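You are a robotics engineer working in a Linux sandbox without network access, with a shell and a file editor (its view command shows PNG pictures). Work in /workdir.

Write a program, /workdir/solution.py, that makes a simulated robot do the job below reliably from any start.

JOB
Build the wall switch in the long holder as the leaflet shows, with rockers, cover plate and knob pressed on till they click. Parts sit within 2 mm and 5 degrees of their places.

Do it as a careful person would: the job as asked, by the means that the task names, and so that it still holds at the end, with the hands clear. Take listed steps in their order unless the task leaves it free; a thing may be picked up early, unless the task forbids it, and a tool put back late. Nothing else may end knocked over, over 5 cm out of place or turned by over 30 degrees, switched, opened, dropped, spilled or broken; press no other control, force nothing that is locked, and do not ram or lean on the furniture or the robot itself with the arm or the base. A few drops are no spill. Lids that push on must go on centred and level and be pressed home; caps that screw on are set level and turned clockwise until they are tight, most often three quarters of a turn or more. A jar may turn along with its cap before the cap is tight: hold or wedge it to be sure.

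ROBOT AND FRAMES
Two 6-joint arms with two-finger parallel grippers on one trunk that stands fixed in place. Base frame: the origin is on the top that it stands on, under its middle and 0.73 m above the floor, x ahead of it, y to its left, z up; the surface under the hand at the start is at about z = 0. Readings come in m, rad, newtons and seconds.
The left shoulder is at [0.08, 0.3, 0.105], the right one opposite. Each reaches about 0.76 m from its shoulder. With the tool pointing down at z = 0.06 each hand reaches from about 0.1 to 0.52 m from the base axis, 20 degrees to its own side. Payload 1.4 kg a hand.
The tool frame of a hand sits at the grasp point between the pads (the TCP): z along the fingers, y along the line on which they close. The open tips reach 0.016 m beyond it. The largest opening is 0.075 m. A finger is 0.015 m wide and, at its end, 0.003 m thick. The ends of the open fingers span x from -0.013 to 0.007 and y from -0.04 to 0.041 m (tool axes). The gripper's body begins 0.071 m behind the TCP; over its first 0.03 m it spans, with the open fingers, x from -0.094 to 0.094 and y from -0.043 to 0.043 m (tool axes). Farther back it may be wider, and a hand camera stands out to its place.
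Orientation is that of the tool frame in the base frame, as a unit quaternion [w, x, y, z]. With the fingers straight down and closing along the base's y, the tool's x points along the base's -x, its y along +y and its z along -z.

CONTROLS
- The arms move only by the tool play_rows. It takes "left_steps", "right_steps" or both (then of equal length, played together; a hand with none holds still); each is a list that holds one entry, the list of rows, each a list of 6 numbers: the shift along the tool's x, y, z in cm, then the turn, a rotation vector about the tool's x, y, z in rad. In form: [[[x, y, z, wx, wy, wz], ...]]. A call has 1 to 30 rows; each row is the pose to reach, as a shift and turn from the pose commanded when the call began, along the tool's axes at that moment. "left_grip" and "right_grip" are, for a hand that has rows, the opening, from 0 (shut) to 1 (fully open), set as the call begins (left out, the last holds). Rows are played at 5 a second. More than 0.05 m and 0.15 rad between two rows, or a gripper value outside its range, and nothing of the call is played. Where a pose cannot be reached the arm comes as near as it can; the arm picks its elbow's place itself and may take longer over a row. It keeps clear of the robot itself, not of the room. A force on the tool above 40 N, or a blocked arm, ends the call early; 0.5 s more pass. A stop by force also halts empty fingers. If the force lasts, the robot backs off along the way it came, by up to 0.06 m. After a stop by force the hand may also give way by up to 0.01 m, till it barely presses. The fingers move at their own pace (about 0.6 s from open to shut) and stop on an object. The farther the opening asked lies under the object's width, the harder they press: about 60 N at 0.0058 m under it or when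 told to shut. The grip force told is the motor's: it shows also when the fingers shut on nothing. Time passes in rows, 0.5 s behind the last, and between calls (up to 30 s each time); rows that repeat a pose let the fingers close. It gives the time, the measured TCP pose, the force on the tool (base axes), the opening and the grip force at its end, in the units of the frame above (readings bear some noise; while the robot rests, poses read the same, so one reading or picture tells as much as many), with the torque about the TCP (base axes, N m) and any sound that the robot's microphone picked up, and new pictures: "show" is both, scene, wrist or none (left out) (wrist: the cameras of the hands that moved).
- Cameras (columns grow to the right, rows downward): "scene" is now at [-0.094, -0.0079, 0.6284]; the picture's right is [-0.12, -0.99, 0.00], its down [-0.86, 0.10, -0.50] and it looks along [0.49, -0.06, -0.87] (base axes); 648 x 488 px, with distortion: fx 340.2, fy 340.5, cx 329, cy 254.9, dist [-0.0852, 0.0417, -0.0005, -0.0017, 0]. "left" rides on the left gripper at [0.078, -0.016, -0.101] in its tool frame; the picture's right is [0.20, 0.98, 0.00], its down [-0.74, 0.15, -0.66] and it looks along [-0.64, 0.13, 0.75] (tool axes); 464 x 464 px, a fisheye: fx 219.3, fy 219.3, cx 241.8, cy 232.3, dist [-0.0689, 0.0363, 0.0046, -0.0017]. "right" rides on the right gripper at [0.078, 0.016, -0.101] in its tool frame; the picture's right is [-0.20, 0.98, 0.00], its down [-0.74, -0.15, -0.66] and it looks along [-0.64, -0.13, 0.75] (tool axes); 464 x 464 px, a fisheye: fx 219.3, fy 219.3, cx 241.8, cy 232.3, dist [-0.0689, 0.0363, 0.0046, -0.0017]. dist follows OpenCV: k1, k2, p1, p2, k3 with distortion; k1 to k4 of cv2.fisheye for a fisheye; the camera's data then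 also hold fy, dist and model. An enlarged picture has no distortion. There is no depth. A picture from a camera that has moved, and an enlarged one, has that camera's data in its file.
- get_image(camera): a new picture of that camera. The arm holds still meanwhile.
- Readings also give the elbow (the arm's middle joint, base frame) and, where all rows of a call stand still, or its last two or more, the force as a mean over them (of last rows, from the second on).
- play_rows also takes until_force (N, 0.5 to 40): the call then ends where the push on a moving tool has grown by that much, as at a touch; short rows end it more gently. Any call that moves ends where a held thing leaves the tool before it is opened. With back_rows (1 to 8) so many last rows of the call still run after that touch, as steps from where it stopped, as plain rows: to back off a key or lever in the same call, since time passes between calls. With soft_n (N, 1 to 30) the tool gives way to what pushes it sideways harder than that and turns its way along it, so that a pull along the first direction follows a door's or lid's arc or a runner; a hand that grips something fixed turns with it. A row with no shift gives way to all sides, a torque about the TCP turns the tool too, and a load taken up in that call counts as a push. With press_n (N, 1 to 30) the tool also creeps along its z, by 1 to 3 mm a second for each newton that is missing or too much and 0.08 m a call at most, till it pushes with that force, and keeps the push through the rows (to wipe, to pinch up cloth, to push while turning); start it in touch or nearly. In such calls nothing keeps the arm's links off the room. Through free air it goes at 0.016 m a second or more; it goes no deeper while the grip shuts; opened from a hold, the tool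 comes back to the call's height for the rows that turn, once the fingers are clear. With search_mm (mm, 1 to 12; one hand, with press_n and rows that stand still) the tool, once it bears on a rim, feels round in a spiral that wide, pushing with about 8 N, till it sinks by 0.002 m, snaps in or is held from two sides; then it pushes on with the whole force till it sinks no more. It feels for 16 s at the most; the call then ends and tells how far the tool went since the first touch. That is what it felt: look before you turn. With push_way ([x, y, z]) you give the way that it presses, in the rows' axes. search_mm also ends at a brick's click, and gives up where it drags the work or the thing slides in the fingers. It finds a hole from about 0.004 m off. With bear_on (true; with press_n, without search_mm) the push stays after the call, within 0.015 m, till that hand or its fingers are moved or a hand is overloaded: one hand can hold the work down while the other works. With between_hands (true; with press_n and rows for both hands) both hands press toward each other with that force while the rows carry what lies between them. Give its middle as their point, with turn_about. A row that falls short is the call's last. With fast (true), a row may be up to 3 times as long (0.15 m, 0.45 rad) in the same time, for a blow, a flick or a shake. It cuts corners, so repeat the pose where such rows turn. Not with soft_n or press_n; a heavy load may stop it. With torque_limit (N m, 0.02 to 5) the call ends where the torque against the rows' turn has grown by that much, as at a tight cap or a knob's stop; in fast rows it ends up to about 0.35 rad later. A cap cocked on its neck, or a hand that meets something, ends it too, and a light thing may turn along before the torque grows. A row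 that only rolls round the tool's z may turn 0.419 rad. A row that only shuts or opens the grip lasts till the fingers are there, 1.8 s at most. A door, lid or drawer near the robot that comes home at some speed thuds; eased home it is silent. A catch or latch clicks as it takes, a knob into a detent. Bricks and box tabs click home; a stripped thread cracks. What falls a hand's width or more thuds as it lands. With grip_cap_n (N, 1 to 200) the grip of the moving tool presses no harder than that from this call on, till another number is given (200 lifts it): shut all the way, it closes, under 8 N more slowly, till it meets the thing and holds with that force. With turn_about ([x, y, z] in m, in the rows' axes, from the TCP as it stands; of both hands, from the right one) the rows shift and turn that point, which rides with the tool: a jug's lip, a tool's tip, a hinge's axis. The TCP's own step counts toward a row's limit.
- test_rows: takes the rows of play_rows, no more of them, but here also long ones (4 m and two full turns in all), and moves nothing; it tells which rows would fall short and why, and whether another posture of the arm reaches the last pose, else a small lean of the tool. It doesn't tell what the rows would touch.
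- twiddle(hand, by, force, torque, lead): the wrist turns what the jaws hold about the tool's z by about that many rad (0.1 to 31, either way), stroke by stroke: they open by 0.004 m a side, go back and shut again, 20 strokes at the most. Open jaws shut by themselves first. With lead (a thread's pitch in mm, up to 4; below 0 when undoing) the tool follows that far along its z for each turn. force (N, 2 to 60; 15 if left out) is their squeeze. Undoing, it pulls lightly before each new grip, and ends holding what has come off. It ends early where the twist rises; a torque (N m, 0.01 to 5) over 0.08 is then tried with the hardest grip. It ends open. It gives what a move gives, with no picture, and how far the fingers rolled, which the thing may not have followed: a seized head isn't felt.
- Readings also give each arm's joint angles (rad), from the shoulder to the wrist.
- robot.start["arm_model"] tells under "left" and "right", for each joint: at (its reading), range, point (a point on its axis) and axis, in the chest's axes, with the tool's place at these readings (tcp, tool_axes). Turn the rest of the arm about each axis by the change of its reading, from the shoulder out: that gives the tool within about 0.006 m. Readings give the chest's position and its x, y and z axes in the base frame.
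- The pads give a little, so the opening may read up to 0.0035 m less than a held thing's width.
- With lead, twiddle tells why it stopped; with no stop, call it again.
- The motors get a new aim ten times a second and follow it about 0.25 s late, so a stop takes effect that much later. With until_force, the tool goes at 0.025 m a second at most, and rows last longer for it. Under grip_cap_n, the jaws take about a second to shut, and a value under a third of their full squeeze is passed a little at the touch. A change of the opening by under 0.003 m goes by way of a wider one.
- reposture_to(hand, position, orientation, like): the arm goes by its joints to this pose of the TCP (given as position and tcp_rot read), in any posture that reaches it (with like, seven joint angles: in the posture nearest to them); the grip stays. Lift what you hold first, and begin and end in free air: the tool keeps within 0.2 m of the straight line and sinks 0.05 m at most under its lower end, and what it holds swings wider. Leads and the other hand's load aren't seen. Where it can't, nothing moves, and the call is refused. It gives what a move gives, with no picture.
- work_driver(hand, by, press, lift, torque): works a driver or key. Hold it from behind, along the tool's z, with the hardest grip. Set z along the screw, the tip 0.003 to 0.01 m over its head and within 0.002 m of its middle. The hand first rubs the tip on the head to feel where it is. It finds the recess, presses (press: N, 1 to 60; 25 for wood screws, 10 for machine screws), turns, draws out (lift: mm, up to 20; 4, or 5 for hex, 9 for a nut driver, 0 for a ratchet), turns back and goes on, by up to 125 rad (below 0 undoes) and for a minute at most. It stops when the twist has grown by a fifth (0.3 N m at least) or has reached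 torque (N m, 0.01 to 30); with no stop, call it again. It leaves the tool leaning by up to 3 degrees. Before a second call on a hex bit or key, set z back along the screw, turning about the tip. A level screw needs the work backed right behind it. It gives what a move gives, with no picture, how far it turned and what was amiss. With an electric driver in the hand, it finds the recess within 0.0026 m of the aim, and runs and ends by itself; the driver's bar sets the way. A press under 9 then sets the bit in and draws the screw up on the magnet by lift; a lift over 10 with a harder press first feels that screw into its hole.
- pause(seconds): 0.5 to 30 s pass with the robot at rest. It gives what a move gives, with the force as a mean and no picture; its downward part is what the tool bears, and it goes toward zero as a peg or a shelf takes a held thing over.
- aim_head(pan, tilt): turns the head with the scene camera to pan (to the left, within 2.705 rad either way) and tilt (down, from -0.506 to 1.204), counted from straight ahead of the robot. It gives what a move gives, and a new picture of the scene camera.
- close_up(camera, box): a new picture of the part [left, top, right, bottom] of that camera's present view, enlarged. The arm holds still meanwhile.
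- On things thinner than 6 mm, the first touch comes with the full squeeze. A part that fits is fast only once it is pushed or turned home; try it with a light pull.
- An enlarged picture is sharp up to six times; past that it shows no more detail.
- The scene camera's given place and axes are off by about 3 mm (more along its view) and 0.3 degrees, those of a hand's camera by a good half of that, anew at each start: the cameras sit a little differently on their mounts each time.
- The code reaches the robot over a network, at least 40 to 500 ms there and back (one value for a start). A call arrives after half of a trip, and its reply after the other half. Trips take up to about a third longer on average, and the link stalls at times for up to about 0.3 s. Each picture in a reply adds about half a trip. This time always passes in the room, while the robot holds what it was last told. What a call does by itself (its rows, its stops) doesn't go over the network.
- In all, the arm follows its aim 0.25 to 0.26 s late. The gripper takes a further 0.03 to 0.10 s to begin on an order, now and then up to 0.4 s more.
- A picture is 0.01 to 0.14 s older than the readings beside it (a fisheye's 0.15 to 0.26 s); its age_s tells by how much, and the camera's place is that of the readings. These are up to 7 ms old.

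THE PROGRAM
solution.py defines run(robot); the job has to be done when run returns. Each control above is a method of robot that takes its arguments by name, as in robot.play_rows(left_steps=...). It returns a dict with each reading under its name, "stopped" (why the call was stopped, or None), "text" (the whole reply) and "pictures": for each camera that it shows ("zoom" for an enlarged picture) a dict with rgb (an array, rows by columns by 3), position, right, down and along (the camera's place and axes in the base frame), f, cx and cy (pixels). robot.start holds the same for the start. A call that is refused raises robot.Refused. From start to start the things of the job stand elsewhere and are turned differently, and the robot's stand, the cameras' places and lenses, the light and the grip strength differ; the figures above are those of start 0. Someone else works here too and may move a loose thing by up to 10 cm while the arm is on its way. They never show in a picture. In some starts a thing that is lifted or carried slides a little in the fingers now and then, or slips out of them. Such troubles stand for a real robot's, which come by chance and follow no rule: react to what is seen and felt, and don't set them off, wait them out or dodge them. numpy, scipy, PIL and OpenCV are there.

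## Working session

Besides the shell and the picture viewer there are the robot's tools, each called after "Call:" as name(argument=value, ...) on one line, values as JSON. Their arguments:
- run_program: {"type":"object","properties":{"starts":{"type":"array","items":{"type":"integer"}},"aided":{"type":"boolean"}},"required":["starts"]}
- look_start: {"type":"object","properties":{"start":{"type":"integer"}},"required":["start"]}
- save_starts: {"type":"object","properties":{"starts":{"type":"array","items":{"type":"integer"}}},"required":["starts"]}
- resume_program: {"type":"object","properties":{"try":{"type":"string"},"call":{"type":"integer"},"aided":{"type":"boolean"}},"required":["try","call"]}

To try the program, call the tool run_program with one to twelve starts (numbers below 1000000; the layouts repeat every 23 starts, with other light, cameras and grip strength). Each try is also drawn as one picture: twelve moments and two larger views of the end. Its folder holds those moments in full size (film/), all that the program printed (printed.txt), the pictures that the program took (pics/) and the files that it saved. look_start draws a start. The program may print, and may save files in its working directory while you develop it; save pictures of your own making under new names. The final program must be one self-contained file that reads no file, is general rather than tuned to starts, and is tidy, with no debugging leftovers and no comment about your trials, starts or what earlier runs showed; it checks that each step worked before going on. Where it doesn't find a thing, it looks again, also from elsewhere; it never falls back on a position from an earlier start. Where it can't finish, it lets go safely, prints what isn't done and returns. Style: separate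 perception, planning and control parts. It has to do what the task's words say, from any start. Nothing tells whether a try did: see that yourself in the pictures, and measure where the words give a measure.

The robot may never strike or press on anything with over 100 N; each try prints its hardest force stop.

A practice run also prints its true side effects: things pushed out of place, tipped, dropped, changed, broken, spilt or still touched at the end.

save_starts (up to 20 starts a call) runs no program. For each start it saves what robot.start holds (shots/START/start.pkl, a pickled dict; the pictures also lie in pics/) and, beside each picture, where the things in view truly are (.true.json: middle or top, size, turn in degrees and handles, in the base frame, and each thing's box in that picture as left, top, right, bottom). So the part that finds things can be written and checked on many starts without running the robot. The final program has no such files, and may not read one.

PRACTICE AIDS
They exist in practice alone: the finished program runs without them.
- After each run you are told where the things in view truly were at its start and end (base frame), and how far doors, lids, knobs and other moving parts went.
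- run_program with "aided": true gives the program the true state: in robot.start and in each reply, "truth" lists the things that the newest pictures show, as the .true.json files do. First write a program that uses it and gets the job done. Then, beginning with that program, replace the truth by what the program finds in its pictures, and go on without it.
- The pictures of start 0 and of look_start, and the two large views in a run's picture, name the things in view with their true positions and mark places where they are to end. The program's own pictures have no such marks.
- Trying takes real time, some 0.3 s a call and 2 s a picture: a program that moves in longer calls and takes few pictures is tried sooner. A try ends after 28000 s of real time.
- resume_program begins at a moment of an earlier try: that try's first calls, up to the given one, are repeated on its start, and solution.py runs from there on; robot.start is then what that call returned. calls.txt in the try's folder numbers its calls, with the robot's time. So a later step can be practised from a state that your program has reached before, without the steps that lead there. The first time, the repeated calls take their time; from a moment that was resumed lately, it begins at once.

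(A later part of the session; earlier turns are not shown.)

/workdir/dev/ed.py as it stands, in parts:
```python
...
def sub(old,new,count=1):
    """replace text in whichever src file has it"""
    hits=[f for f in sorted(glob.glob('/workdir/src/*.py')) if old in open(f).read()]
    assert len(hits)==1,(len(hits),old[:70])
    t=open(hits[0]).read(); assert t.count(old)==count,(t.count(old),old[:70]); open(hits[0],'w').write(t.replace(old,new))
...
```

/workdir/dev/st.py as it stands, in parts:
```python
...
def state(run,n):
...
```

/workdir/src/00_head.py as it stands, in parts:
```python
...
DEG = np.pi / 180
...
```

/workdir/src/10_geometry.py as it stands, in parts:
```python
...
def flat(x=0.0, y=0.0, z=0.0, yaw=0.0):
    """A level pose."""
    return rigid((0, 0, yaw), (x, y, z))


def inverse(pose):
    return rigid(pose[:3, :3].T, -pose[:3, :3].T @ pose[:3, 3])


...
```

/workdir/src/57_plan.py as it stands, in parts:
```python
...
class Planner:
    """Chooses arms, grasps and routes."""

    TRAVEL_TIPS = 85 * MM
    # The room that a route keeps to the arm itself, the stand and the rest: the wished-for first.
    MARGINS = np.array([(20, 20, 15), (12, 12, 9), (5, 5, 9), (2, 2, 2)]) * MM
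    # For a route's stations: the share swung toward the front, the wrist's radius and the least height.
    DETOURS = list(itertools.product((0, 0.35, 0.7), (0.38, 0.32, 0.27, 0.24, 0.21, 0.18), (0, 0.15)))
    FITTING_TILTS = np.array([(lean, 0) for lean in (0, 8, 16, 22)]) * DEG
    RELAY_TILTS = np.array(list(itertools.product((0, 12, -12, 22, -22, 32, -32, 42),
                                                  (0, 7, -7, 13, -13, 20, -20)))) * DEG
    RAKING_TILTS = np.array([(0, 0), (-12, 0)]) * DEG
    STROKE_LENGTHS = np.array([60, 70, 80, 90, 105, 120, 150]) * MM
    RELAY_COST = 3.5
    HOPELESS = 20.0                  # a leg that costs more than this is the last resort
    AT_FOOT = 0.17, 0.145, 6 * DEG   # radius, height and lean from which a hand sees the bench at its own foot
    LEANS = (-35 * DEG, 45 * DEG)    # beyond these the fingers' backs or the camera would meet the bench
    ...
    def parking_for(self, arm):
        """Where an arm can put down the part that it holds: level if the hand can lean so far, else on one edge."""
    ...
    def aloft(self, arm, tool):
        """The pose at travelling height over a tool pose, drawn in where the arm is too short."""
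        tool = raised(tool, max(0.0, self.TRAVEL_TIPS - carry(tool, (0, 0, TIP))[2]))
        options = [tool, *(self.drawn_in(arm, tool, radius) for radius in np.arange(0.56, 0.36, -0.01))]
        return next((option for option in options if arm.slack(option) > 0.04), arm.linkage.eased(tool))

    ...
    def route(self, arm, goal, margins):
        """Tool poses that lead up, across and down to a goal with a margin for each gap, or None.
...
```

View /workdir/dev/m.png

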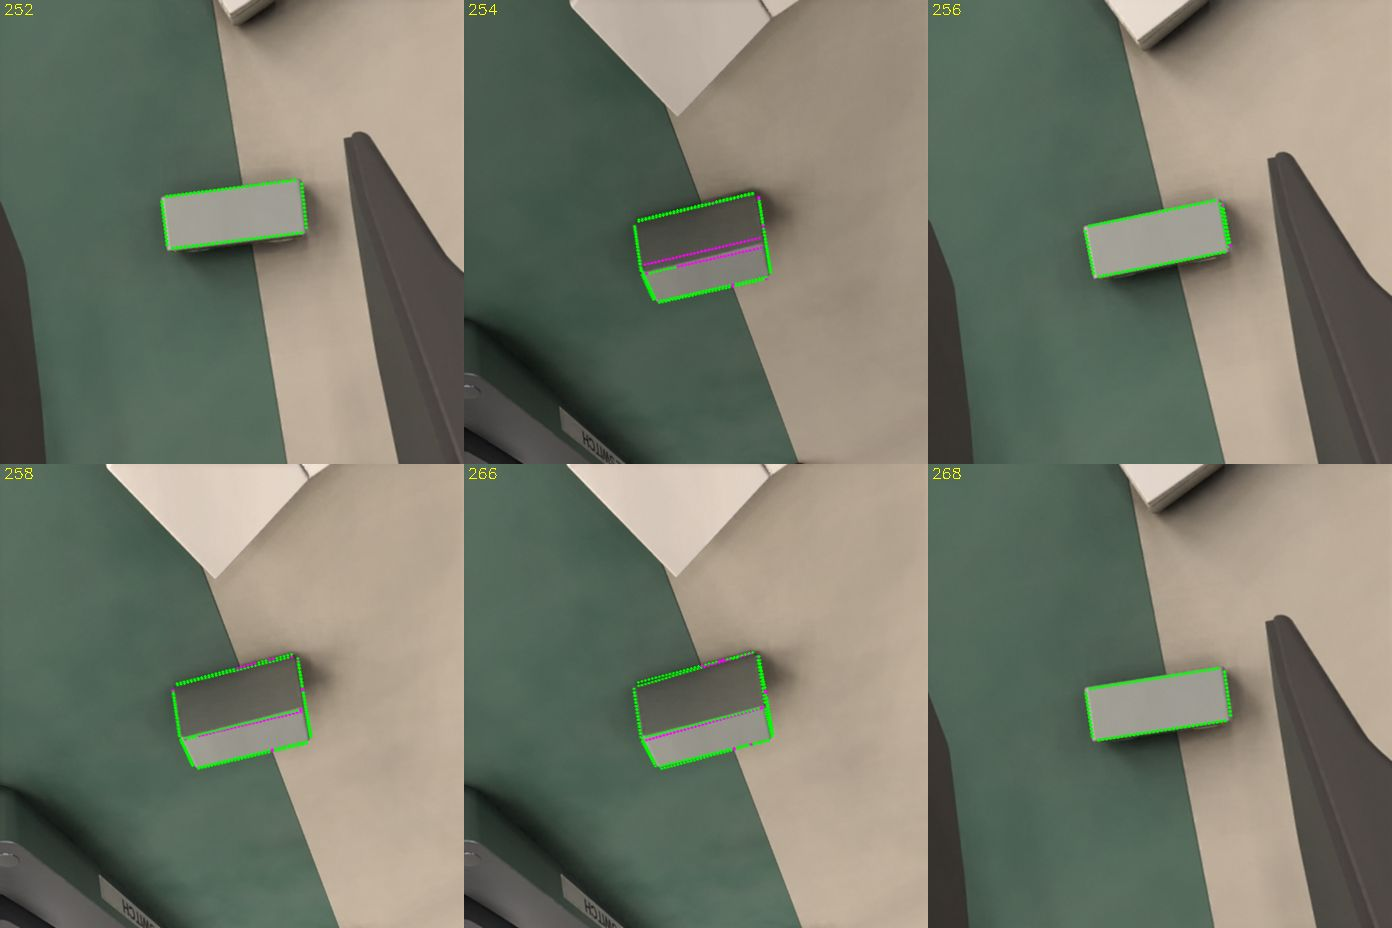

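```bash
cd /workdir && cat dev/ed.py dev/t63.py dev/st.py; cat runs/035_start123/printed.txt; sed -n 1,200p runs/035_start123/log.txt | grep -v "find \[" | cut -c1-260 | head -120
```

```text
import glob
def sub(old,new,count=1):
    """replace text in whichever src file has it"""
    hits=[f for f in sorted(glob.glob('/workdir/src/*.py')) if old in open(f).read()]
    assert len(hits)==1,(len(hits),old[:70])
    t=open(hits[0]).read(); assert t.count(old)==count,(t.count(old),old[:70]); open(hits[0],'w').write(t.replace(old,new))
def between(start,end,new):
    """replace from start up to (not including) end"""
    hits=[f for f in sorted(glob.glob('/workdir/src/*.py')) if start in open(f).read()]
    assert len(hits)==1,(len(hits),start)
    t=open(hits[0]).read(); assert t.count(start)==1,start; i=t.index(start); j=t.index(end,i+1) if end else len(t)
    open(hits[0],'w').write(t[:i]+new+t[j:])
exec(open('/workdir/dev/st.py').read())
b=state('035_start123',127); P=b.planner=Planner(b.bench,b.arms); arm=b.arms[1]
print(o6(arm.tool).round(),arm.angles.round(2))
place=P.parking_for(arm); goal=P.aloft(arm,place@inverse(arm.hold))
others=[s for o in b.arms if o is not arm for s in o.limbs(o.angles,.05)]; ob=P.obstacles(arm,also=others)
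e0=P.aloft(arm,arm.tool)
for p in [e0]+P.sweep(arm,e0,goal): print(o6(p)[:3].round(),round(yaw_of(p)/DEG),(P.gaps(arm,p,WIDEST,ob,arm.load)*1000).round())
print(arm.linkage.angles_for(goal).round(2))
"""load a saved state: b=state(run,n)"""
__name__='x'
exec(open('/workdir/dev/plan_all.py').read())
class Up(pickle.Unpickler):
    def persistent_load(s,i): return None if i=='spy' else eval(i[1:])
def state(run,n):
    b=Up(open(f'/workdir/runs/{run}/state/{n}.pkl','rb')).load()
    f=open(f'/workdir/runs/{run}/rec.pkl','rb')
    try:
        while True:
            r=pickle.load(f)
            if r['n']>n: break
            b.rig.readings=r['read']
    except EOFError: pass
    b.planner=Planner(b.bench,b.arms)
    return b
switch frame: the switch frame is not where it was seen
switch frame: the right arm has no clear way
switch frame: the cover plate is not in the fingers
switch frame: the right arm has no clear way
switch frame: the right arm has no clear way
switch frame: the right arm has no clear way
switch frame: the right arm has no clear way
switch frame: the right arm has no clear way
switch frame: the right arm has no clear way
switch frame: the right arm has no clear way
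switch frame: the switch frame is not where it was seen
The wall switch is built.
2 1.6 fingers left None [  78.64  -16.31 -100.09] [0.99]
4 3.6 fingers right None [  79.47   16.42 -102.92] [0.96]
6 5.1 holder [ 316.47 -105.98  -90.01]
7 5.1 leaflet [-93.14 189.36   2.12] [0.77, 0.6, 0.69, 0.52]
7 5.1 rest left [0.25 0.37 0.15]
7 5.1 rest right [ 0.09 -0.5   0.15]
7 5.1 == 1 switch frame
7 5.1 LEG None 0.0s
24 15.8 HEAD SCAN 12 ['plate 137,163 0.96', 'frame 109,-73 0.98', 'body 324,-286 0.99', 'body 183,19 0.99', 'whi 411,-39 0.95', 'red 369,25 0.92', 'slider 210,-377 0.93', 'module 255,-236 0.90', 'whi 483,-281 0.89', 'slider 409,-165 0.89', 'slider 223,-110 0.8
26 38.0 wake right err [  5.  -10.3   0.1  -1.7   3.    1.8] [0.94]
28 44.4 SEARCHED 13 missing []
28 44.4 LEG left frame 109,-73 0.98 turn -0 lean 16 cant 0 open 70 cost 3.3 0.1s
31 52.0 wake left err [-0.7  6.9  1.6 -1.2  1.6  1. ] [0.97]
33 56.0   locate [0.95] miss [ 6.1  1.5 73.9 -0.3 -1.1  0.1] moved [-0.9 -0.5  0.3] jump [ 4.5 -0.7  2.8 -0.   0.7  0.1]
37 62.2 !! SETBACK in locate : the switch frame is not where it was seen [0.09]
37 62.2 LEG right plate 137,163 0.96 turn 0 lean -0 cant 0 open 75 cost 0.0 STROKE [[-66, -158, 14], [-66, -158, 14], [20, -136, 14], [20, -136, 14]] blade 52 part to [ 127. -103.] cost 3.2 55.4s
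41 108.2   locate [0.93] miss [-5.4 23.3 77.9  2.6  0.9 -0.4] moved [ 0.8 -1.1  0.1] jump [-2.4 -7.5  4.6  2.2 -0.1 -0.2]
43 111.5   locate [0.92] miss [-0.3  0.6 28.8 -0.3 -0.1  0.1] moved [ 0.2 -0.7 -0.1] jump [ 0.  -0.8 -0.2  0.1  0.1 -0.1]
45 114.0   locate [0.92] miss [-0.4 -0.5  0.1  0.1 -0.2  0.1] moved [ 0.2  0.1 -0.1] jump [-0.2 -0.   0.1  0.   0.   0. ]
47 117.0   got 59.5 hold [ 0.1 -0.   0.6 -0.   0.3 -0. ] err [-16.3 -14.1   5.9   4.6   1.8   1.4]
47 117.0    route right [-0.12 -0.17  0.1 ] [0.02 0.02 0.01] None 4.5s
47 117.0    route right [-0.12 -0.17  0.1 ] [0.01 0.01 0.01] None 5.4s
47 117.0    route right [-0.12 -0.17  0.1 ] [0.01 0.01 0.01] None 5.7s
47 117.0    route right [-0.12 -0.17  0.1 ] [0. 0. 0.] None 6.3s
47 117.0 !! SETBACK in bring : the right arm has no clear way []
48 139.7    # stopped in row 1 (right hand): the held thing left the tool; the commanded pose is now the measured one stopped in row 1 (right hand): the held thing left the tool; the commanded pose is now the measured one
48 139.7   park  [ 180. -220.    0.   -0.    0.  -90.] lean -0
49 149.1 !! SETBACK in bring : the cover plate is not in the fingers []
69 161.5    tumbled head plate 138,162 0.95 merit 702 10s
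71 161.5    tumbled head plate 138,162 0.96 merit 741 9s
77 161.5    tumbled head plate 514,-13 z23 t12 0.71 merit 152 7s
78 161.5    tumbled head plate 512,-9 z38 t49 0.75 merit 180 7s
80 398.2    tumbled hand plate 137,161 0.95 merit 562 12s
80 398.2    tumbled hand plate 137,161 0.95 merit 558 12s
80 398.2 HUNTED ['plate 137,161 0.95'] truth []
80 398.2 LEG right plate 137,161 0.95 turn 0 lean -0 cant 0 open 75 cost 0.0 STROKE [[-66, -158, 14], [-66, -158, 14], [29, -134, 14], [29, -134, 14]] blade 52 part to [ 137. -100.] cost 3.2 43.8s
84 442.4    tumbled hand plate 140,169 0.93 merit 551 10s
84 442.4    tumbled hand plate 140,169 0.94 merit 552 11s
85 442.4   locate [0.93] miss [-3.9  5.6 78.8  1.   0.9  0. ] moved [ 0.5 -1.6  0.1] jump [-0.5 -4.6  1.8  1.1 -0.  -0.3]
87 467.1   locate [0.93] miss [ 0.6  3.3 28.4  0.3 -0.1 -0.1] moved [ 0.  -0.7 -0.1] jump [ 0.1 -0.9  0.3  0.1  0.  -0.1]
89 469.6   locate [0.92] miss [-0.3 -0.8  1.4 -0.3  0.   0.1] moved [ 0.3 -0.1 -0. ] jump [-0.2 -0.1 -0.1  0.   0.   0. ]
91 472.0   locate [0.92] miss [ 0.1  0.5 -0.2  0.4  0.   0.2] moved [-0.2  0.3  0. ] jump [0.1 0.1 0.1 0.  0.  0. ]
93 475.0   got 58.8 hold [-0.3 -0.   0.5 -0.   0.2 -0. ] err [-15.8 -15.3   5.7   4.7   1.9   1.2]
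93 475.0    route right [-0.12 -0.17  0.1 ] [0.02 0.02 0.01] None 3.0s
93 475.0    route right [-0.12 -0.17  0.1 ] [0.01 0.01 0.01] None 4.4s
93 475.0    route right [-0.12 -0.17  0.1 ] [0.01 0.01 0.01] None 4.1s
93 475.0    route right [-0.12 -0.17  0.1 ] [0. 0. 0.] None 4.4s
93 475.0 !! SETBACK in bring : the right arm has no clear way []
94 492.1   park  [ 180. -220.    0.    0.   -0.  -90.] lean -0
96 500.1   bring [0.43] hold [ -3.3   0.1 -14.6   0.1  15.9   0.1]
101 508.1   set down []
101 508.1 LEG right plate 180,-223 1.00 turn 0 lean -0 cant 0 open 75 cost 0.0 STROKE [[-66, -158, 14], [-66, -158, 14], [29, -134, 14], [29, -134, 14]] blade 52 part to [ 137. -100.] cost 3.2 39.9s
103 541.3    tumbled hand plate 183,-221 0.93 merit 528 10s
103 541.3    tumbled hand plate 183,-221 0.93 merit 527 10s
104 541.3   locate [0.93] miss [ 1.5 -2.9 80.  -1.  -0.1 -0.1] moved [-0.  -0.7 -0.2] jump [ 1.   2.1  4.  -0.8  0.1 -0.2]
106 564.5   locate [0.93] miss [-1.3 -0.3 25.5 -0.3 -0.1 -0.2] moved [ 0.2 -0.3  0.1] jump [-0.4  0.3  0.1 -0.2 -0.1 -0.1]
108 566.9   locate [0.93] miss [-0.7  0.6  2.3  0.2 -0.   0.3] moved [ 0. -0. -0.] jump [-0.2  0.3 -0.  -0.2 -0.1 -0. ]
110 569.3   locate [0.92] miss [-0.2  0.4  0.3 -0.3  0.   0.1] moved [ 0.1 -0.2  0. ] jump [-0.1  0.1  0.1 -0.1 -0.  -0. ]
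112 572.3   got 59.2 hold [-0.4 -0.   0.7  0.  -0.3 -0. ] err [14.3  3.5  2.8 -4.7  2.6  1. ]
112 572.3    route right [-0.12 -0.17  0.1 ] [0.02 0.02 0.01] None 3.0s
112 572.3    route right [-0.12 -0.17  0.1 ] [0.01 0.01 0.01] None 3.1s
112 572.3    route right [-0.12 -0.17  0.1 ] [0.01 0.01 0.01] None 3.6s
114 588.2   bring [0.82] hold [-0.3 -0.2 -3.4  0.1  3.3  0. ]
115 588.2   glimpse True [0.96] jump [ 4.3  9.   4.4 -1.7  0.3  0.9]
117 591.2   glimpse True [0.96] jump [-0.3  0.7  0.6 -0.1  0.   0.2]
119 593.8   glimpse True [1.0] jump [-0.   0.2  0.  -0.  -0.   0. ]
121 599.4   touch [ -67.6 -153.2   -0.1    0.     0.1   14. ]
127 609.8   park  [ 180. -260.    0.   -0.   -0.  -90.] lean -3
127 609.8    route right [ 0.18 -0.21  0.1 ] [0.02 0.02 0.01] None 1.2s
127 609.8    route right [ 0.18 -0.21  0.1 ] [0.01 0.01 0.01] None 1.8s
127 609.8    route right [ 0.18 -0.21  0.1 ] [0.01 0.01 0.01] None 2.7s
127 609.8    route right [ 0.18 -0.21  0.1 ] [0. 0. 0.] None 2.8s
127 609.8 !! SETBACK in bring : the right arm has no clear way []
128 622.1   park  [ 180. -260.    0.   -0.   -0.  -90.] lean -3
128 622.1    route right [ 0.18 -0.21  0.1 ] [0.02 0.02 0.01] None 1.3s
128 622.1    route right [ 0.18 -0.21  0.1 ] [0.01 0.01 0.01] None 1.9s
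128 622.1    route right [ 0.18 -0.21  0.1 ] [0.01 0.01 0.01] None 2.7s
128 622.1    route right [ 0.18 -0.21  0.1 ] [0. 0. 0.] None 2.8s
128 622.1 !! SETBACK in bring : the right arm has no clear way []
129 634.6   park  [ 180. -260.    0.   -0.   -0.  -90.] lean -3
129 634.6    route right [ 0.18 -0.21  0.1 ] [0.02 0.02 0.01] None 1.2s
129 634.6    route right [ 0.18 -0.21  0.1 ] [0.01 0.01 0.01] None 1.9s
129 634.6    route right [ 0.18 -0.21  0.1 ] [0.01 0.01 0.01] None 2.9s
129 634.6    route right [ 0.18 -0.21  0.1 ] [0. 0. 0.] None 2.9s
129 634.6 !! SETBACK in bring : the right arm has no clear way []
130 647.4   park  [ 180. -260.    0.   -0.   -0.  -90.] lean -3
130 647.4    route right [ 0.18 -0.21  0.1 ] [0.02 0.02 0.01] None 1.3s
130 647.4    route right [ 0.18 -0.21  0.1 ] [0.01 0.01 0.01] None 1.9s
130 647.4    route right [ 0.18 -0.21  0.1 ] [0.01 0.01 0.01] None 2.6s
130 647.4    route right [ 0.18 -0.21  0.1 ] [0. 0. 0.] None 2.7s
130 647.4 !! SETBACK in bring : the right arm has no clear way []
131 659.8   park  [ 180. -260.    0.   -0.   -0.  -90.] lean -3
131 659.8    route right [ 0.18 -0.21  0.1 ] [0.02 0.02 0.01] None 1.2s
131 659.8    route right [ 0.18 -0.21  0.1 ] [0.01 0.01 0.01] None 1.7s
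131 659.8    route right [ 0.18 -0.21  0.1 ] [0.01 0.01 0.01] None 2.7s
131 659.8    route right [ 0.18 -0.21  0.1 ] [0. 0. 0.] None 2.8s
131 659.8 !! SETBACK in bring : the right arm has no clear way []
132 672.2   park  [ 180. -260.    0.   -0.   -0.  -90.] lean -3
132 672.2    route right [ 0.18 -0.21  0.1 ] [0.02 0.02 0.01] None 1.2s
132 672.2    route right [ 0.18 -0.21  0.1 ] [0.01 0.01 0.01] None 1.2s
132 672.2    route right [ 0.18 -0.21  0.1 ] [0.01 0.01 0.01] None 2.6s
132 672.2    route right [ 0.18 -0.21  0.1 ] [0. 0. 0.] None 2.9s
132 672.2 !! SETBACK in bring : the right arm has no clear way []
133 683.7   park  [ 180. -260.    0.   -0.   -0.  -90.] lean -3
133 683.7    route right [ 0.18 -0.21  0.1 ] [0.02 0.02 0.01] None 1.2s
135 693.4   bring [0.89] hold [-0.8  0.4 -6.8  0.4  6.7  0.2]
140 701.4   set down []
140 701.4 LEG right frame 137,-100 0.74 turn 180 lean -0 cant 0 open 70 cost 0.0 0.1s
144 707.6 !! SETBACK in locate : the switch frame is not where it was seen [0.24]
144 707.6 LEG left frame 121,-102 0.95 turn -0 lean 8 cant 0 open 70 cost 3.4 0.1s
148 721.3   locate [0.97] miss [ 3.2  2.5 79.2 -0.3 -0.1  0.1] moved [-1.8 -0.8  0.2] jump [ 2.7 -1.4  1.5 -0.1  0.4  0.2]
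150 724.6   locate [0.96] miss [ 1.2 -0.2 26.8 -0.   0.1 -0.2] moved [-0.1 -0.2  0.1] jump [-0.3  0.3 -0.3 -0.3 -0.1  0.1]
152 727.1   locate [0.94] miss [-0.6 -0.2 -0.1 -0.2  0.   0.1] moved [-0.1  0.1  0. ] jump [ 0.1  0.2  0.3 -0.1  0.   0. ]
154 730.0   got 53.3 hold [ 1.6 -0.   0.   0.  -0.   0. ] err [ 4.   7.1  4.8 -1.9  1.8  1.3]
156 732.6   bring [0.9] hold [ 1.1  0.2 -0.2  0.2 -0.1  0. ]
158 735.2   watch insert [0.92, 0.96] miss [-0.3 -2.5 28.7  0.   0.2 -0. ] hold [ 1.   0.1 -0.2  0.1 -0.1  0. ] jump [-1.   0.4 -2.1 -0.1 -0.3  0.3] Fz -2.3
160 737.7   watch line_up [0.88, 0.98] miss [-0.6  0.1  5.  -0.3  0.5  0. ] hold [ 1.   0.2 -0.2  0.2 -0.1  0. ] jump [-0.1  0.1  0.7 -0.1  0.3  0. ] Fz 0.3
162 740.4   watch line_up [0.88, 0.98] miss [ 0.3  0.2  8.5 -0.   0.1 -0.2] hold [ 1.   0.1 -0.2  0.1 -0.1  0. ] jump [ 0.   0.1 -0.3  0.  -0.  -0.1] Fz -1.2
164 743.5   watch push_home [0.83, 0.98] miss [-0.2 -0.1  0.2 -0.2  0.2 -0.1] hold [ 1.   0.2 -0.2  0.1 -0.2  0.1] jump [ 0.3  0.3 -0.7  0.  -0.  -0.1] Fz 3.6
164 743.5   PUSH switch frame True
```

```bash
cd /workdir && cat src/60_arm.py; cat src/40_detect.py | sed -n 1,60p
```

```text
# ======================================================================================
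# Control
# ======================================================================================

class Rig:
    """The robot's latest readings, the clicks that it has heard, and its cameras."""

    def __init__(self, robot):
        self.robot = robot
        self.readings = robot.start
        self.lenses = {name: View(picture) for name, picture in robot.start["pictures"].items()}
        self.clicks = 0

    def call(self, control, **arguments):
        try:
            return getattr(self.robot, control)(**arguments)
        except self.robot.Refused as refusal:
            raise Setback(f"{control} was refused: {refusal}") from refusal

    def act(self, control, **arguments):
        self.readings = self.call(control, **arguments)
        self.clicks += bool(re.search(r"heard:.*(snap|click)", self.readings["text"]))
        return self.readings

    def aim_head(self, point):
        """Turns the scene camera toward a point."""
        x, y, z = point - self.lenses["scene"].pose[:3, 3]
        reply = self.act("aim_head", pan=float(np.clip(np.arctan2(y, x), -1.5, 1.5)),
                         tilt=float(min(np.arctan2(-z, np.hypot(x, y)), 1.2)))
        self.lenses["scene"] = View(reply["pictures"]["scene"])

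    def close_up(self, camera, points):
        """An enlarged picture round points given in the camera's axes."""
        lens = self.lenses[camera]
        pixels = np.clip(lens.pixels(points), 0, (lens.width, lens.height))
        low, high = np.floor(pixels.min(axis=0)), np.ceil(pixels.max(axis=0))
        if (high - low).min() < 16:
            raise Setback(f"the {camera} camera does not look that way")
        return View(self.call("close_up", camera=camera, box=[int(n) for n in (*low, *high)])["pictures"]["zoom"])


class Arm:
    """One arm, moved in true poses: its readings corrected by what its camera has seen."""

    def __init__(self, rig, side):
        self.rig, self.side = rig, side
        start = rig.robot.start
        chest = rigid(np.array(start["chest axes"]).T, start["chest position"])
        self.linkage = Linkage(start["arm_model"][side], chest)
        self.error = ReadingError(self.linkage, self.angles)
        self.mount = inverse(self.read_pose) @ rig.lenses[side].pose
        self.command = self.read_pose    # what the motors will read once they have followed their aim
        self.command_known = False
        self.calibrated = False
        self.fingers_support = 0.7       # how clearly the fingers were seen when the mount was measured
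        self.held = None                 # the kind of part in the fingers
        self.hold = None                 # its pose in the tool's axes

    def reading(self, name):
        return self.rig.readings[f"{self.side}_{name}"]

    @property
    def angles(self):
        return np.array(self.reading("joint angles"))[Linkage.JOINTS]

    @property
    def opening(self):
        return self.reading("grip_width")

    @property
    def read_pose(self):
        w, x, y, z = self.reading("tcp_rot")
        return rigid(Rotation.from_quat([x, y, z, w]).as_matrix(), self.reading("position"))

    @property
    def tool(self):
        return nudged(self.read_pose, self.error.offset(self.angles))

    @property
    def camera(self):
        return self.tool @ self.mount

    @property
    def load(self):
        """The corners of the held part in the tool's axes."""
        return carry(self.hold, self.held.corners) if self.held else ()

    def limbs(self, angles, radius):
        """Solids round the arm's straight pieces, from the foot to the fingers."""
        tool, joints, _ = self.linkage.forward(angles)
        chain = [*joints[:5], *carry(tool, [(-0.044, 0, -0.06), self.mount[:3, 3], (0, 0, -0.03)])]
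        return [limb(start, end, radius) for start, end in zip(chain, chain[1:])]

    def slack(self, tool):
        return self.linkage.slack(self.error.as_read(tool))

    def play(self, poses, opening=None, **options):
        """Plays one row for each of these read poses, in as few calls as the robot allows."""
        if opening is not None:
            options[f"{self.side}_grip"] = float(np.clip(opening / WIDEST, 0, 1))
        while poses:
            offsets = (offset_of(inverse(self.command) @ pose) for pose in poses[:30])
            rows = [(offset * (100, 100, 100, 1, 1, 1)).tolist()
                    for offset in itertools.takewhile(lambda offset: np.linalg.norm(offset[3:]) < 2.9, offsets)]
            reply = self.rig.act("play_rows", **{f"{self.side}_steps": [rows]}, **options)
            self.error.follow(self.angles)
            self.command, poses = poses[len(rows) - 1], poses[len(rows):]
            short = "out of reach" in reply["text"] and np.linalg.norm((self.command - self.read_pose)[:3, 3]) > 15 * MM
            if reply["stopped"] or short or "leant on" in reply["text"]:
                self.command, self.command_known = self.read_pose, False
                raise Setback(f"the {self.side} arm was stopped: {reply['stopped'] or 'it has no room there'}")

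    def run_up(self, goal):
        """A read pose above a read goal from which every joint comes in one way, so that friction acts alike."""
        above = raised(goal, 9 * MM)
        angles = self.linkage.angles_for(above)
        if angles is None:
            return goal
        rates = self.linkage.rates(angles)
        swing = 0.028
        foot_turn = -swing * (rates[:3, 4] @ rates[:3, 0]) / (rates[:3, 0] @ rates[:3, 0])
        return nudged(above, rates @ (foot_turn, 0, 0, 0, swing, 0.03))

    def move(self, *tools, fine=False, **options):
        """Moves through free air by way of true tool poses, and learns how far the arm trails its aim."""
        *stations, goal = [self.linkage.eased(self.error.as_read(tool)) for tool in tools]
        poses = [self.command]
        for station in stations + [self.run_up(goal) if fine else goal]:
            poses += steps_between(poses[-1], station, 40 * MM, 0.145)
        if fine:
            poses += poses[-1:] + steps_between(poses[-1], goal, 2 * MM, 0.145)
        trust = 0.6 if self.command_known and np.linalg.norm((goal - self.command)[:3, 3]) < 35 * MM else 1.0
        try:
            self.play(poses[1:] + [goal], **options)
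        except Setback:
            self.back_off(poses)
            raise
        self.command, self.command_known = nudged(goal, trust * offset_of(inverse(goal) @ self.read_pose)), fine

    def back_off(self, way):
        """Goes back a little along the read poses of a way on which the arm was stopped."""
        here = self.read_pose
        distances = [np.linalg.norm(offset_of(inverse(here) @ pose) * (1, 1, 1, 0.1, 0.1, 0.1)) for pose in way]
        passed = [way[k] for k in range(np.argmin(distances)) if k == 0 or distances[k] > 30 * MM]
        if passed:
            with suppress(Setback):
                self.play(steps_between(here, passed[-1], 10 * MM, 0.1))

    def lift(self, height):
        self.command = self.command if self.command_known else self.read_pose
        self.move(*steps_between(self.tool, raised(self.tool, height), 12 * MM, 1.0))

    def press(self, force, seconds, **options):
        """Creeps straight down till the hand pushes with a force."""
        down = self.tool[:3, :3].T @ -UP
        self.command_known = False
        self.play([self.command] * int(5 * seconds), press_n=force, push_way=down.tolist(), **options)
        self.command = self.read_pose
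        self.error.loosen()

    def grip(self, opening):
        self.play([self.command], opening)

    def screens(self, margin=1.0 * MM):
        """What of the hand stands in its camera's way."""
        return [(solid.moved(inverse(self.mount)), margin) for solid in hand_solids(self.opening)]

    def close_up(self, point, radius):
        """An enlarged picture of a ball round a true point."""
        middle = carry(inverse(self.camera), point)
        view = self.rig.close_up(self.side, middle + radius * np.vstack([np.eye(3)[:2], -np.eye(3)[:2]]))
        view.pose = self.camera
        return view

    def find_fingers(self):
        """Measures where the camera sits relative to the fingertips."""
        view = self.close_up(carry(self.tool, (0, 0, 5 * MM)), 50 * MM)
        sureness = sureness_of(3 * MM, 3 * MM, 0.15 * DEG, 0.15 * DEG)
        fit = seek_shape(view, fingers_shape(self.opening), inverse(self.mount), sureness, 6 * MM)
        if fit.support > self.fingers_support:
            self.mount, self.fingers_support = inverse(fit.pose), fit.support

    def sight(self, view, shape, pose, spread, screens=(), least=0.7):
        """Finds a resting thing in a picture and corrects the hand's pose by it.

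        Returns the thing's pose, moved by its share of the mismatch, or None if it is not there.
        """
        tool_in_thing = inverse(pose) @ self.tool
        before = self.error.spread_at(tool_in_thing) + spread
        expected = inverse(self.camera) @ pose
        shift, yaw = np.sqrt(np.trace(before[:3, :3])), np.sqrt(before[5, 5])
        variants = [(0, 0, z, 0, 0, turn) for z in ((0, -4 * MM, 4 * MM) if before[2, 2] > (3 * MM) ** 2 else (0,))
                    for turn in ((0, -3.5 * DEG, 3.5 * DEG) if yaw > 1.5 * DEG else (0,))]
        sureness, screens = np.linalg.inv(before), [*self.screens(), *screens]
        fit = seek_shape(view, shape, expected, sureness, 2 * MM + 2.5 * shift, screens, variants)
        if 0.4 < fit.support < 0.9:
            fit = best_nearby(view, shape, fit, expected, sureness, screens)
        if fit.support < least:
            return None
        surprise = offset_of(inverse(expected) @ fit.pose)
        self.error.correct(tool_in_thing, surprise, before, np.linalg.inv(sureness + fit.information))
        view.pose = self.camera
        return nudged(pose, spread @ np.linalg.solve(before, surprise))

    def holds(self):
        """Whether the fingers still stand as wide as the part that they took."""
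        return self.held is not None and abs(self.opening + MM - width_of(self.held, inverse(self.hold))) < 3.5 * MM

    def find_hold(self, view, hiding=(), shaded=False):
        """Measures how the held part sits in the fingers; it may have slid or swung between them.

        A part that is shaded by its seat shows less of itself, and is sought only near where it was.
        """
        squared = between_pads(self.held, self.hold)
        expected = inverse(self.mount) @ squared
        pivot = inverse(squared) @ rigid(shift=(0, 0, TIP - 4 * MM))
        to_part = transfer(pivot)
        firm, loose = (np.linalg.inv(to_part @ np.diag(np.square(spreads)) @ to_part.T) for spreads in (
            (0.2 * MM, 0.3 * MM, 0.3 * MM, 0.5 * DEG, 0.7 * DEG, 0.5 * DEG),
            (1.2 * MM, 0.4 * MM, 2.5 * MM, 0.8 * DEG, 6 * DEG, 0.6 * DEG)))
        screens = self.screens(0.3 * MM) + [(solid.moved(inverse(self.camera)), 0.0) for solid in hiding]
        slop = 0.3 * MM
        best = fit_shape(view, self.held.shape, expected, firm, None, screens, (2.5, 2, 1.5, 1, 1, 1), slop)
        searches = ((0,), 4 * MM, 0.04), (range(-20, 21, 4), 8 * MM, 0.1), (range(-46, 47, 4), 12 * MM, 0.15)
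        for swings, reach, lead in searches[:1] if shaded else searches:
            variants = [offset_of(pivot @ rigid((0, swing * DEG, 0)) @ inverse(pivot)) for swing in swings]
            fit = seek_shape(view, self.held.shape, expected, loose, reach, screens, variants, slop=slop)
            if self.held.large:
                fit = best_nearby(view, self.held.shape, fit, expected, loose, screens)
            best = fit if fit.support > best.support + lead else best
            if best.support > 0.8:
                break
        if best.support < (0.45 if shaded else 0.62):
            raise Setback(f"the {self.held.name} cannot be made out in the fingers")
        self.hold = self.mount @ best.pose

    def lower_hold(self, drop):
        """Takes in that the held part is so much lower than it looked, and so farther along the line of sight."""
        ray = (self.hold - self.mount)[:3, 3]
        self.hold = rigid(shift=-ray * drop / (self.tool[2, :3] @ ray)) @ self.hold
@dataclass(eq=False)
class Sighting:
    """A loose part that was found."""
    kind: Kind
    pose: np.ndarray
    support: float
    merit: float = 0.0
    failed_grasps: list = field(default_factory=list)

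    @property
    def middle(self):
        return carry(self.pose, self.kind.size * UP / 2)

    @property
    def perched(self):
        """Whether it lies on or leans against something."""
        return self.pose[2, 3] > 4 * MM or tilt_of(self.pose) > 2 * DEG


LYING = sureness_of(10 * MM, 2 * MM, 0.5 * DEG, 10 * DEG)


def grounded(view, seen):
    """The level pose on the bench that lies on the line of sight to a pose in the camera's axes."""
    pose, eye = view.pose @ seen, view.pose[:3, 3]
    return flat(*(eye + (pose[:3, 3] - eye) * eye[2] / (eye[2] - pose[2, 3])), yaw_of(pose))


def colour_at(view, points):
    """The median colour at points given in the camera's axes."""
    return np.median(view.lookup(view.tone, view.pixels(points)[None])[0], axis=0) + 4


def colour_fits(view, kind, pose):
    """Whether the top of an upright part, posed in the camera's axes, has its kind's colour."""
    xs, ys = (np.outer((-1, 1), np.linspace(*kind.patch_mm[k:k + 2], 4)).ravel() for k in (0, 2))
    return kind.tint.fits(colour_at(view, carry(pose, np.array([(x, y, kind.face_mm) for x in xs for y in ys]) * MM)))


class TopView:
    """A picture redrawn as seen from straight above, in which top faces keep their outlines."""

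    HEIGHT = 13 * MM

    def __init__(self, view, middle, half, cell):
        self.view, self.cell = view, cell
        ticks = np.arange(-half, half, cell)
        grid = np.stack(np.meshgrid(middle[0] + ticks, middle[1] + ticks), axis=-1)
        pixels = view.pixels(carry(inverse(view.pose), np.insert(grid, 2, self.HEIGHT, axis=2)))
        shown = view.shows(pixels)
        x, y, width, height = cv2.boundingRect(shown.astype(np.uint8))
        crop = np.s_[y:y + max(height, 2), x:x + max(width, 2)]
        self.grid, self.shown = grid[crop], shown[crop]
        per_cell = cell * view.focal[0] / np.linalg.norm(view.pose[:3, 3] - (*middle[:2], 0))
        tone = view.lookup(cv2.GaussianBlur(view.tone, (0, 0), max(0.3, 0.45 * per_cell)), pixels[crop])
        self.matcher = Matcher(edge_field(tone, 0.8) * self.shown, 24)

    def guesses(self, kind, count, least):
        """Level poses at which a kind's top face may lie, the likeliest first."""
        eye, face = self.view.pose[:3, 3], kind.face_mm * MM
```

```bash
cd /workdir && export OMP_NUM_THREADS=1 OPENBLAS_NUM_THREADS=1 && ls runs/035_start123/state | sort -n | head -20 && cat > dev/t64.py <<'EOF'
exec(open('/workdir/dev/st.py').read())
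import time
for heights in ((0,0.15),(0,0.15,0.22)):
    Planner.DETOURS=list(itertools.product((0, 0.35, 0.7), (0.38, 0.32, 0.27, 0.24, 0.21, 0.18), heights))
    b=state('035_start123',127); P=b.planner; arm=b.arms[1]
    place=P.parking_for(arm); goal=P.aloft(arm,place@inverse(arm.hold))
    for m in P.MARGINS:
        t=time.time(); r=P.route(arm,goal,m); print(heights,127,m,r and len(r),r and max(p[2,3] for p in r),round(time.time()-t,1))
        if r: break
    for n in (47,93):
        b=state('035_start123',n); P=b.planner; arm=b.arms[1]
        goal=P.aloft(arm,flat(-0.066,-0.158,0,14*DEG)@inverse(arm.hold))
        for m in P.MARGINS:
            t=time.time(); r=P.route(arm,goal,m); print(heights,n,goal[:3,3],m,r and len(r),r and max(p[2,3] for p in r),round(time.time()-t,1))
            if r: break
EOF
python dev/t64.py
```

```text
7.pkl
37.pkl
47.pkl
49.pkl
93.pkl
127.pkl
128.pkl
129.pkl
130.pkl
131.pkl
132.pkl
144.pkl
167.pkl
190.pkl
213.pkl
235.pkl
262.pkl
285.pkl
308.pkl
331.pkl
(0, 0.15) 127 [0.02 0.02 0.01] None None 4.1
(0, 0.15) 127 [0.01 0.01 0.01] None None 5.3
(0, 0.15) 127 [0.01 0.01 0.01] None None 5.5
(0, 0.15) 127 [0. 0. 0.] 21 0.15 1.7
(0, 0.15) 47 [-0.12 -0.17  0.1 ] [0.02 0.02 0.01] None None 4.2
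(0, 0.15) 47 [-0.12 -0.17  0.1 ] [0.01 0.01 0.01] None None 5.9
(0, 0.15) 47 [-0.12 -0.17  0.1 ] [0.01 0.01 0.01] None None 5.5
(0, 0.15) 47 [-0.12 -0.17  0.1 ] [0. 0. 0.] None None 5.4
(0, 0.15) 93 [-0.12 -0.17  0.1 ] [0.02 0.02 0.01] None None 3.8
(0, 0.15) 93 [-0.12 -0.17  0.1 ] [0.01 0.01 0.01] None None 5.1
(0, 0.15) 93 [-0.12 -0.17  0.1 ] [0.01 0.01 0.01] None None 5.3
(0, 0.15) 93 [-0.12 -0.17  0.1 ] [0. 0. 0.] None None 5.4
(0, 0.15, 0.22) 127 [0.02 0.02 0.01] 23 0.22 1.8
(0, 0.15, 0.22) 47 [-0.12 -0.17  0.1 ] [0.02 0.02 0.01] 36 0.22 3.3
(0, 0.15, 0.22) 93 [-0.12 -0.17  0.1 ] [0.02 0.02 0.01] 36 0.22 3.3
```

```bash
cd /workdir && export OMP_NUM_THREADS=1 OPENBLAS_NUM_THREADS=1 && sed -n 60,120p src/40_detect.py && python - <<'EOF'
exec(open('dev/ed.py').read())
sub('''    # For a route's stations: the share swung toward the front, the wrist's radius and the least height.
    DETOURS = list(itertools.product((0, 0.35, 0.7), (0.38, 0.32, 0.27, 0.24, 0.21, 0.18), (0, 0.15)))
''','''    # For a route's stations: the share swung toward the front, the wrist's radius and the least height; high ones last.
    DETOURS = sorted(itertools.product((0, 0.35, 0.7), (0.38, 0.32, 0.27, 0.24, 0.21, 0.18), (0, 0.15, 0.22)),
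                     key=lambda detour: detour[2] > 0.2)
''')
EOF
sed -i 's/^for heights.*/for heights in (0,):/; /Planner.DETOURS=/d' dev/t64.py; python dev/t64.py; cat dev/plan_all.py | head -30; cat dev/t58.py dev/tum.py
```

```text
        eye, face = self.view.pose[:3, 3], kind.face_mm * MM
        places, directions, weights = kind.shape.seen_from(100 * UP)
        top = (weights > 0.2) & (np.abs(places[:, 2] - face) < 3.5 * MM)
        growth = (eye[2] - self.HEIGHT) / (eye[2] - face)
        yaws = [0.0] if kind.round else np.arange(0, np.pi, 2.2 * self.cell / kind.radius)
        rows, columns = self.shown.shape
        best, best_yaw = np.zeros((rows, columns), np.float32), np.zeros((rows, columns))
        for yaw in yaws:
            turn = flat(yaw=yaw)[:2, :2].T
            scores = self.matcher.scores(places[top, :2] @ turn * growth / self.cell,
                                         unit(directions[top, 1::-1] * (1, -1)) @ turn, weights[top])
            better = scores[:rows, :columns] > best
            best[better], best_yaw[better] = scores[:rows, :columns][better], yaw
        return [flat(*(eye[:2] + (self.grid[r, c] - eye[:2]) / growth), 0, best_yaw[r, c])
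                for _, r, c in peaks_of(best * self.shown, count, 3, least)]


def find_parts(view, kinds, middle, half, screens=(), least=0.7):
    """What a picture shows standing on the bench within a square; a part that suits two kinds is listed as both."""
    to_camera = inverse(view.pose)
    tops, found = {}, []
    for kind in kinds:
        cell = 2 * MM if kind.large else 0.9 * MM
        if cell not in tops:
            tops[cell] = TopView(view, middle, half, cell)
        guesses = [to_camera @ guess for guess in tops[cell].guesses(kind, 40, 0.07)]
        guesses = [guess for guess in guesses if colour_fits(view, kind, guess)][:25 if kind.large else 10]
        for guess in guesses:
            blur = max(1.5, 1.2 * cell * view.focal[0] / np.linalg.norm(guess[:3, 3]))
            fit = fit_shape(view, kind.shape, guess, LYING, screens=screens, blurs=np.geomspace(blur, 0.9, 6))
            if fit.support > least and fit.share > 0.75 and colour_fits(view, kind, fit.pose):
                found.append(Sighting(kind, grounded(view, fit.pose), fit.support * fit.share ** 0.3))
    return [part for kind in kinds for part in distinct(other for other in found if other.kind is kind)]


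def overlap(first, second):
    """Whether two sightings claim the same spot."""
    return any((np.abs(carry(inverse(a.pose), b.pose[:3, 3])[:2]) < a.kind.size[:2] / 2 + 3 * MM).all()
               for a, b in ((first, second), (second, first)))


def same_spot(first, second):
    return apart(first.pose, second.pose) < 10 * MM


def merit_of(sighting):
    return sighting.merit


def distinct(sightings, worth=lambda sighting: sighting.support + 4 * sighting.kind.upright.radius):
    """Of sightings that claim the same spot, keeps the best; the best come first."""
    kept = []
    for sighting in sorted(sightings, key=worth, reverse=True):
        if not any(overlap(sighting, other) for other in kept):
            kept.append(sighting)
    return kept
0 127 [0.02 0.02 0.01] 23 0.22 6.8
0 47 [-0.12 -0.17  0.1 ] [0.02 0.02 0.01] 42 0.22 6.7
0 93 [-0.12 -0.17  0.1 ] [0.02 0.02 0.01] 42 0.22 6.7
import sys; sys.path.insert(0,'/workdir/dev')
exec(open('/workdir/dev/lib.py').read())
L=pickle.load(open('/workdir/dev/layouts.pkl','rb'))
KINDS={k.name:k for k in (FRAME,BODY,DIMMER,SLIDER,RED_ROCKER,WHITE_ROCKER,COVER,KNOB)}
class R: pass
def setup(s):
    r=R(); r.start=pickle.load(open(f'/workdir/shots/{s}/start.pkl','rb'))
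    b=Builder(r); l=L[s]
    b.bench=Bench(l['holder'],l['leaf']); b.planner=Planner(b.bench,b.arms)
    b.bench.loose=[Sighting(KINDS[n],p,1.0) for n,p in l['parts']]
    return b
def legtext(l): return 'NONE' if l is None else f"{l.arm.side[0]} {l.part.kind.name[-6:]}@{l.part.pose[0,3]*1000:.0f},{l.part.pose[1,3]*1000:.0f} t{yaw_of(l.grasp)/DEG:.0f} ln{np.arcsin(-l.grasp[2,0])/DEG:.0f} o{l.opening*1000:.0f} c{l.cost:.1f}"+(f" RELAY{o6(l.spot)[[0,1,5]].round()}" if l.spot is not None else '')
if __name__=='__main__':
  for s in map(int,sys.argv[1:]) if len(sys.argv)>1 else range(23):
    b=setup(s); out=[]; t=time.time()
    for seat in b.bench.empty:
        for k in range(3):
            leg=b.planner.next_leg(seat)
            if leg is None or leg.cost>1.7: out.append(legtext(leg)+(' '+seat.kind.name if leg is None else ''))
            if leg is None: break
            if leg.spot is None: b.bench.loose.remove(leg.part); break
            leg.part.pose=leg.spot
        seat.pose=seat.place
    print(s,'%.0fs'%(time.time()-t),' | '.join(out),flush=True)
def put(b,arm,p):
    q=arm.linkage.angles_for(p); r=b.rig.readings=dict(b.rig.readings)
    r[arm.side+'_position']=p[:3,3]; r[arm.side+'_tcp_rot']=np.roll(Rotation.from_matrix(p[:3,:3]).as_quat(),1); r[arm.side+'_joint angles']=np.insert(q,2,0)
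exec(open('/workdir/dev/tum.py').read())
import subprocess,re
rows=subprocess.run('grep -H "tumbled hand.* z[0-9]" /workdir/runs/02[2-6]_*/log.txt /workdir/runs/034*/log.txt',shell=True,capture_output=True,text=True).stdout.strip().split('\n')
C={}
for r in rows:
    run,rest=r.split('/log.txt:'); C[run,int(rest.split()[0])]=rest.split('hand ')[1]
for (run,n),old in list(C.items())[int(sys.argv[1])::2]:
    d=tload(f'{run}/tum/{n:03d}.pkl')
    r=find_tumbled(d['view'],d['kind'],d['point'],d['half'],d['bench'],d['screens'],300,35)
    print(run[14:],n,old[:-4],'=>',r and f"{stances(r.kind.upright).index(r.kind)} z{r.pose[2,3]*1000:.0f} t{tilt_of(r.pose)/DEG:.0f} m{r.merit:.0f}",[(t['centre'][2],t['tilt']) for t in d['T']],flush=True)
"""data set of fallen-part searches"""
exec(open('/workdir/dev/sd.py').read())
import os,time
class Up(pickle.Unpickler):
    def persistent_load(s,i): return None if i=='spy' else eval(i[1:])
TUM=sorted(glob.glob('/workdir/runs/02?_*/tum/*.pkl'))
def tload(f):
    d=load(f); run=f[:f.index('/tum/')]; n=int(f[-7:-4]); d['kind']=k=KINDS[d['kind']]
    m=max(x for x in (int(os.path.basename(s)[:-4]) for s in glob.glob(run+'/state/*.pkl')) if x<n)
    d['bench']=b=Up(open(f'{run}/state/{m}.pkl','rb')).load().bench
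    keep=[p for p in b.loose if p.kind.upright is not k]+[Sighting(stances(KINDS[a])[s],P,1) for a,s,P in d['others'] if a==k.name and not any(np.allclose(P,x.pose,atol=.002) for x in b.filled)]
    b.loose=keep; d['cam']='hand' if d['view'].width<500 else 'head'; v=d['view']
    T=[t for t in d['truth'] if t['name']==k.name and not any(o.kind.upright is k and np.linalg.norm(carry(o.pose,o.kind.size*UP/2)-t['centre'])<(.0085 if o in b.filled else .02) for o in b.filled+b.loose)]
    d['T']=[t for t in T if np.linalg.norm(np.cross(unit(d['point']-v.pose[:3,3]),t['centre']-v.pose[:3,3]))<1.2*d['half']-k.radius*.7]; d['allT']=T
    d['name']=f[14:17]+'_'+f[23:-4].replace('/tum','')
    return d
def is_true(d,mid):
    e=d['view'].pose[:3,3]; return any(np.linalg.norm(np.cross(unit(mid-e),t['centre']-e))<.014 for t in d['allT'])
```

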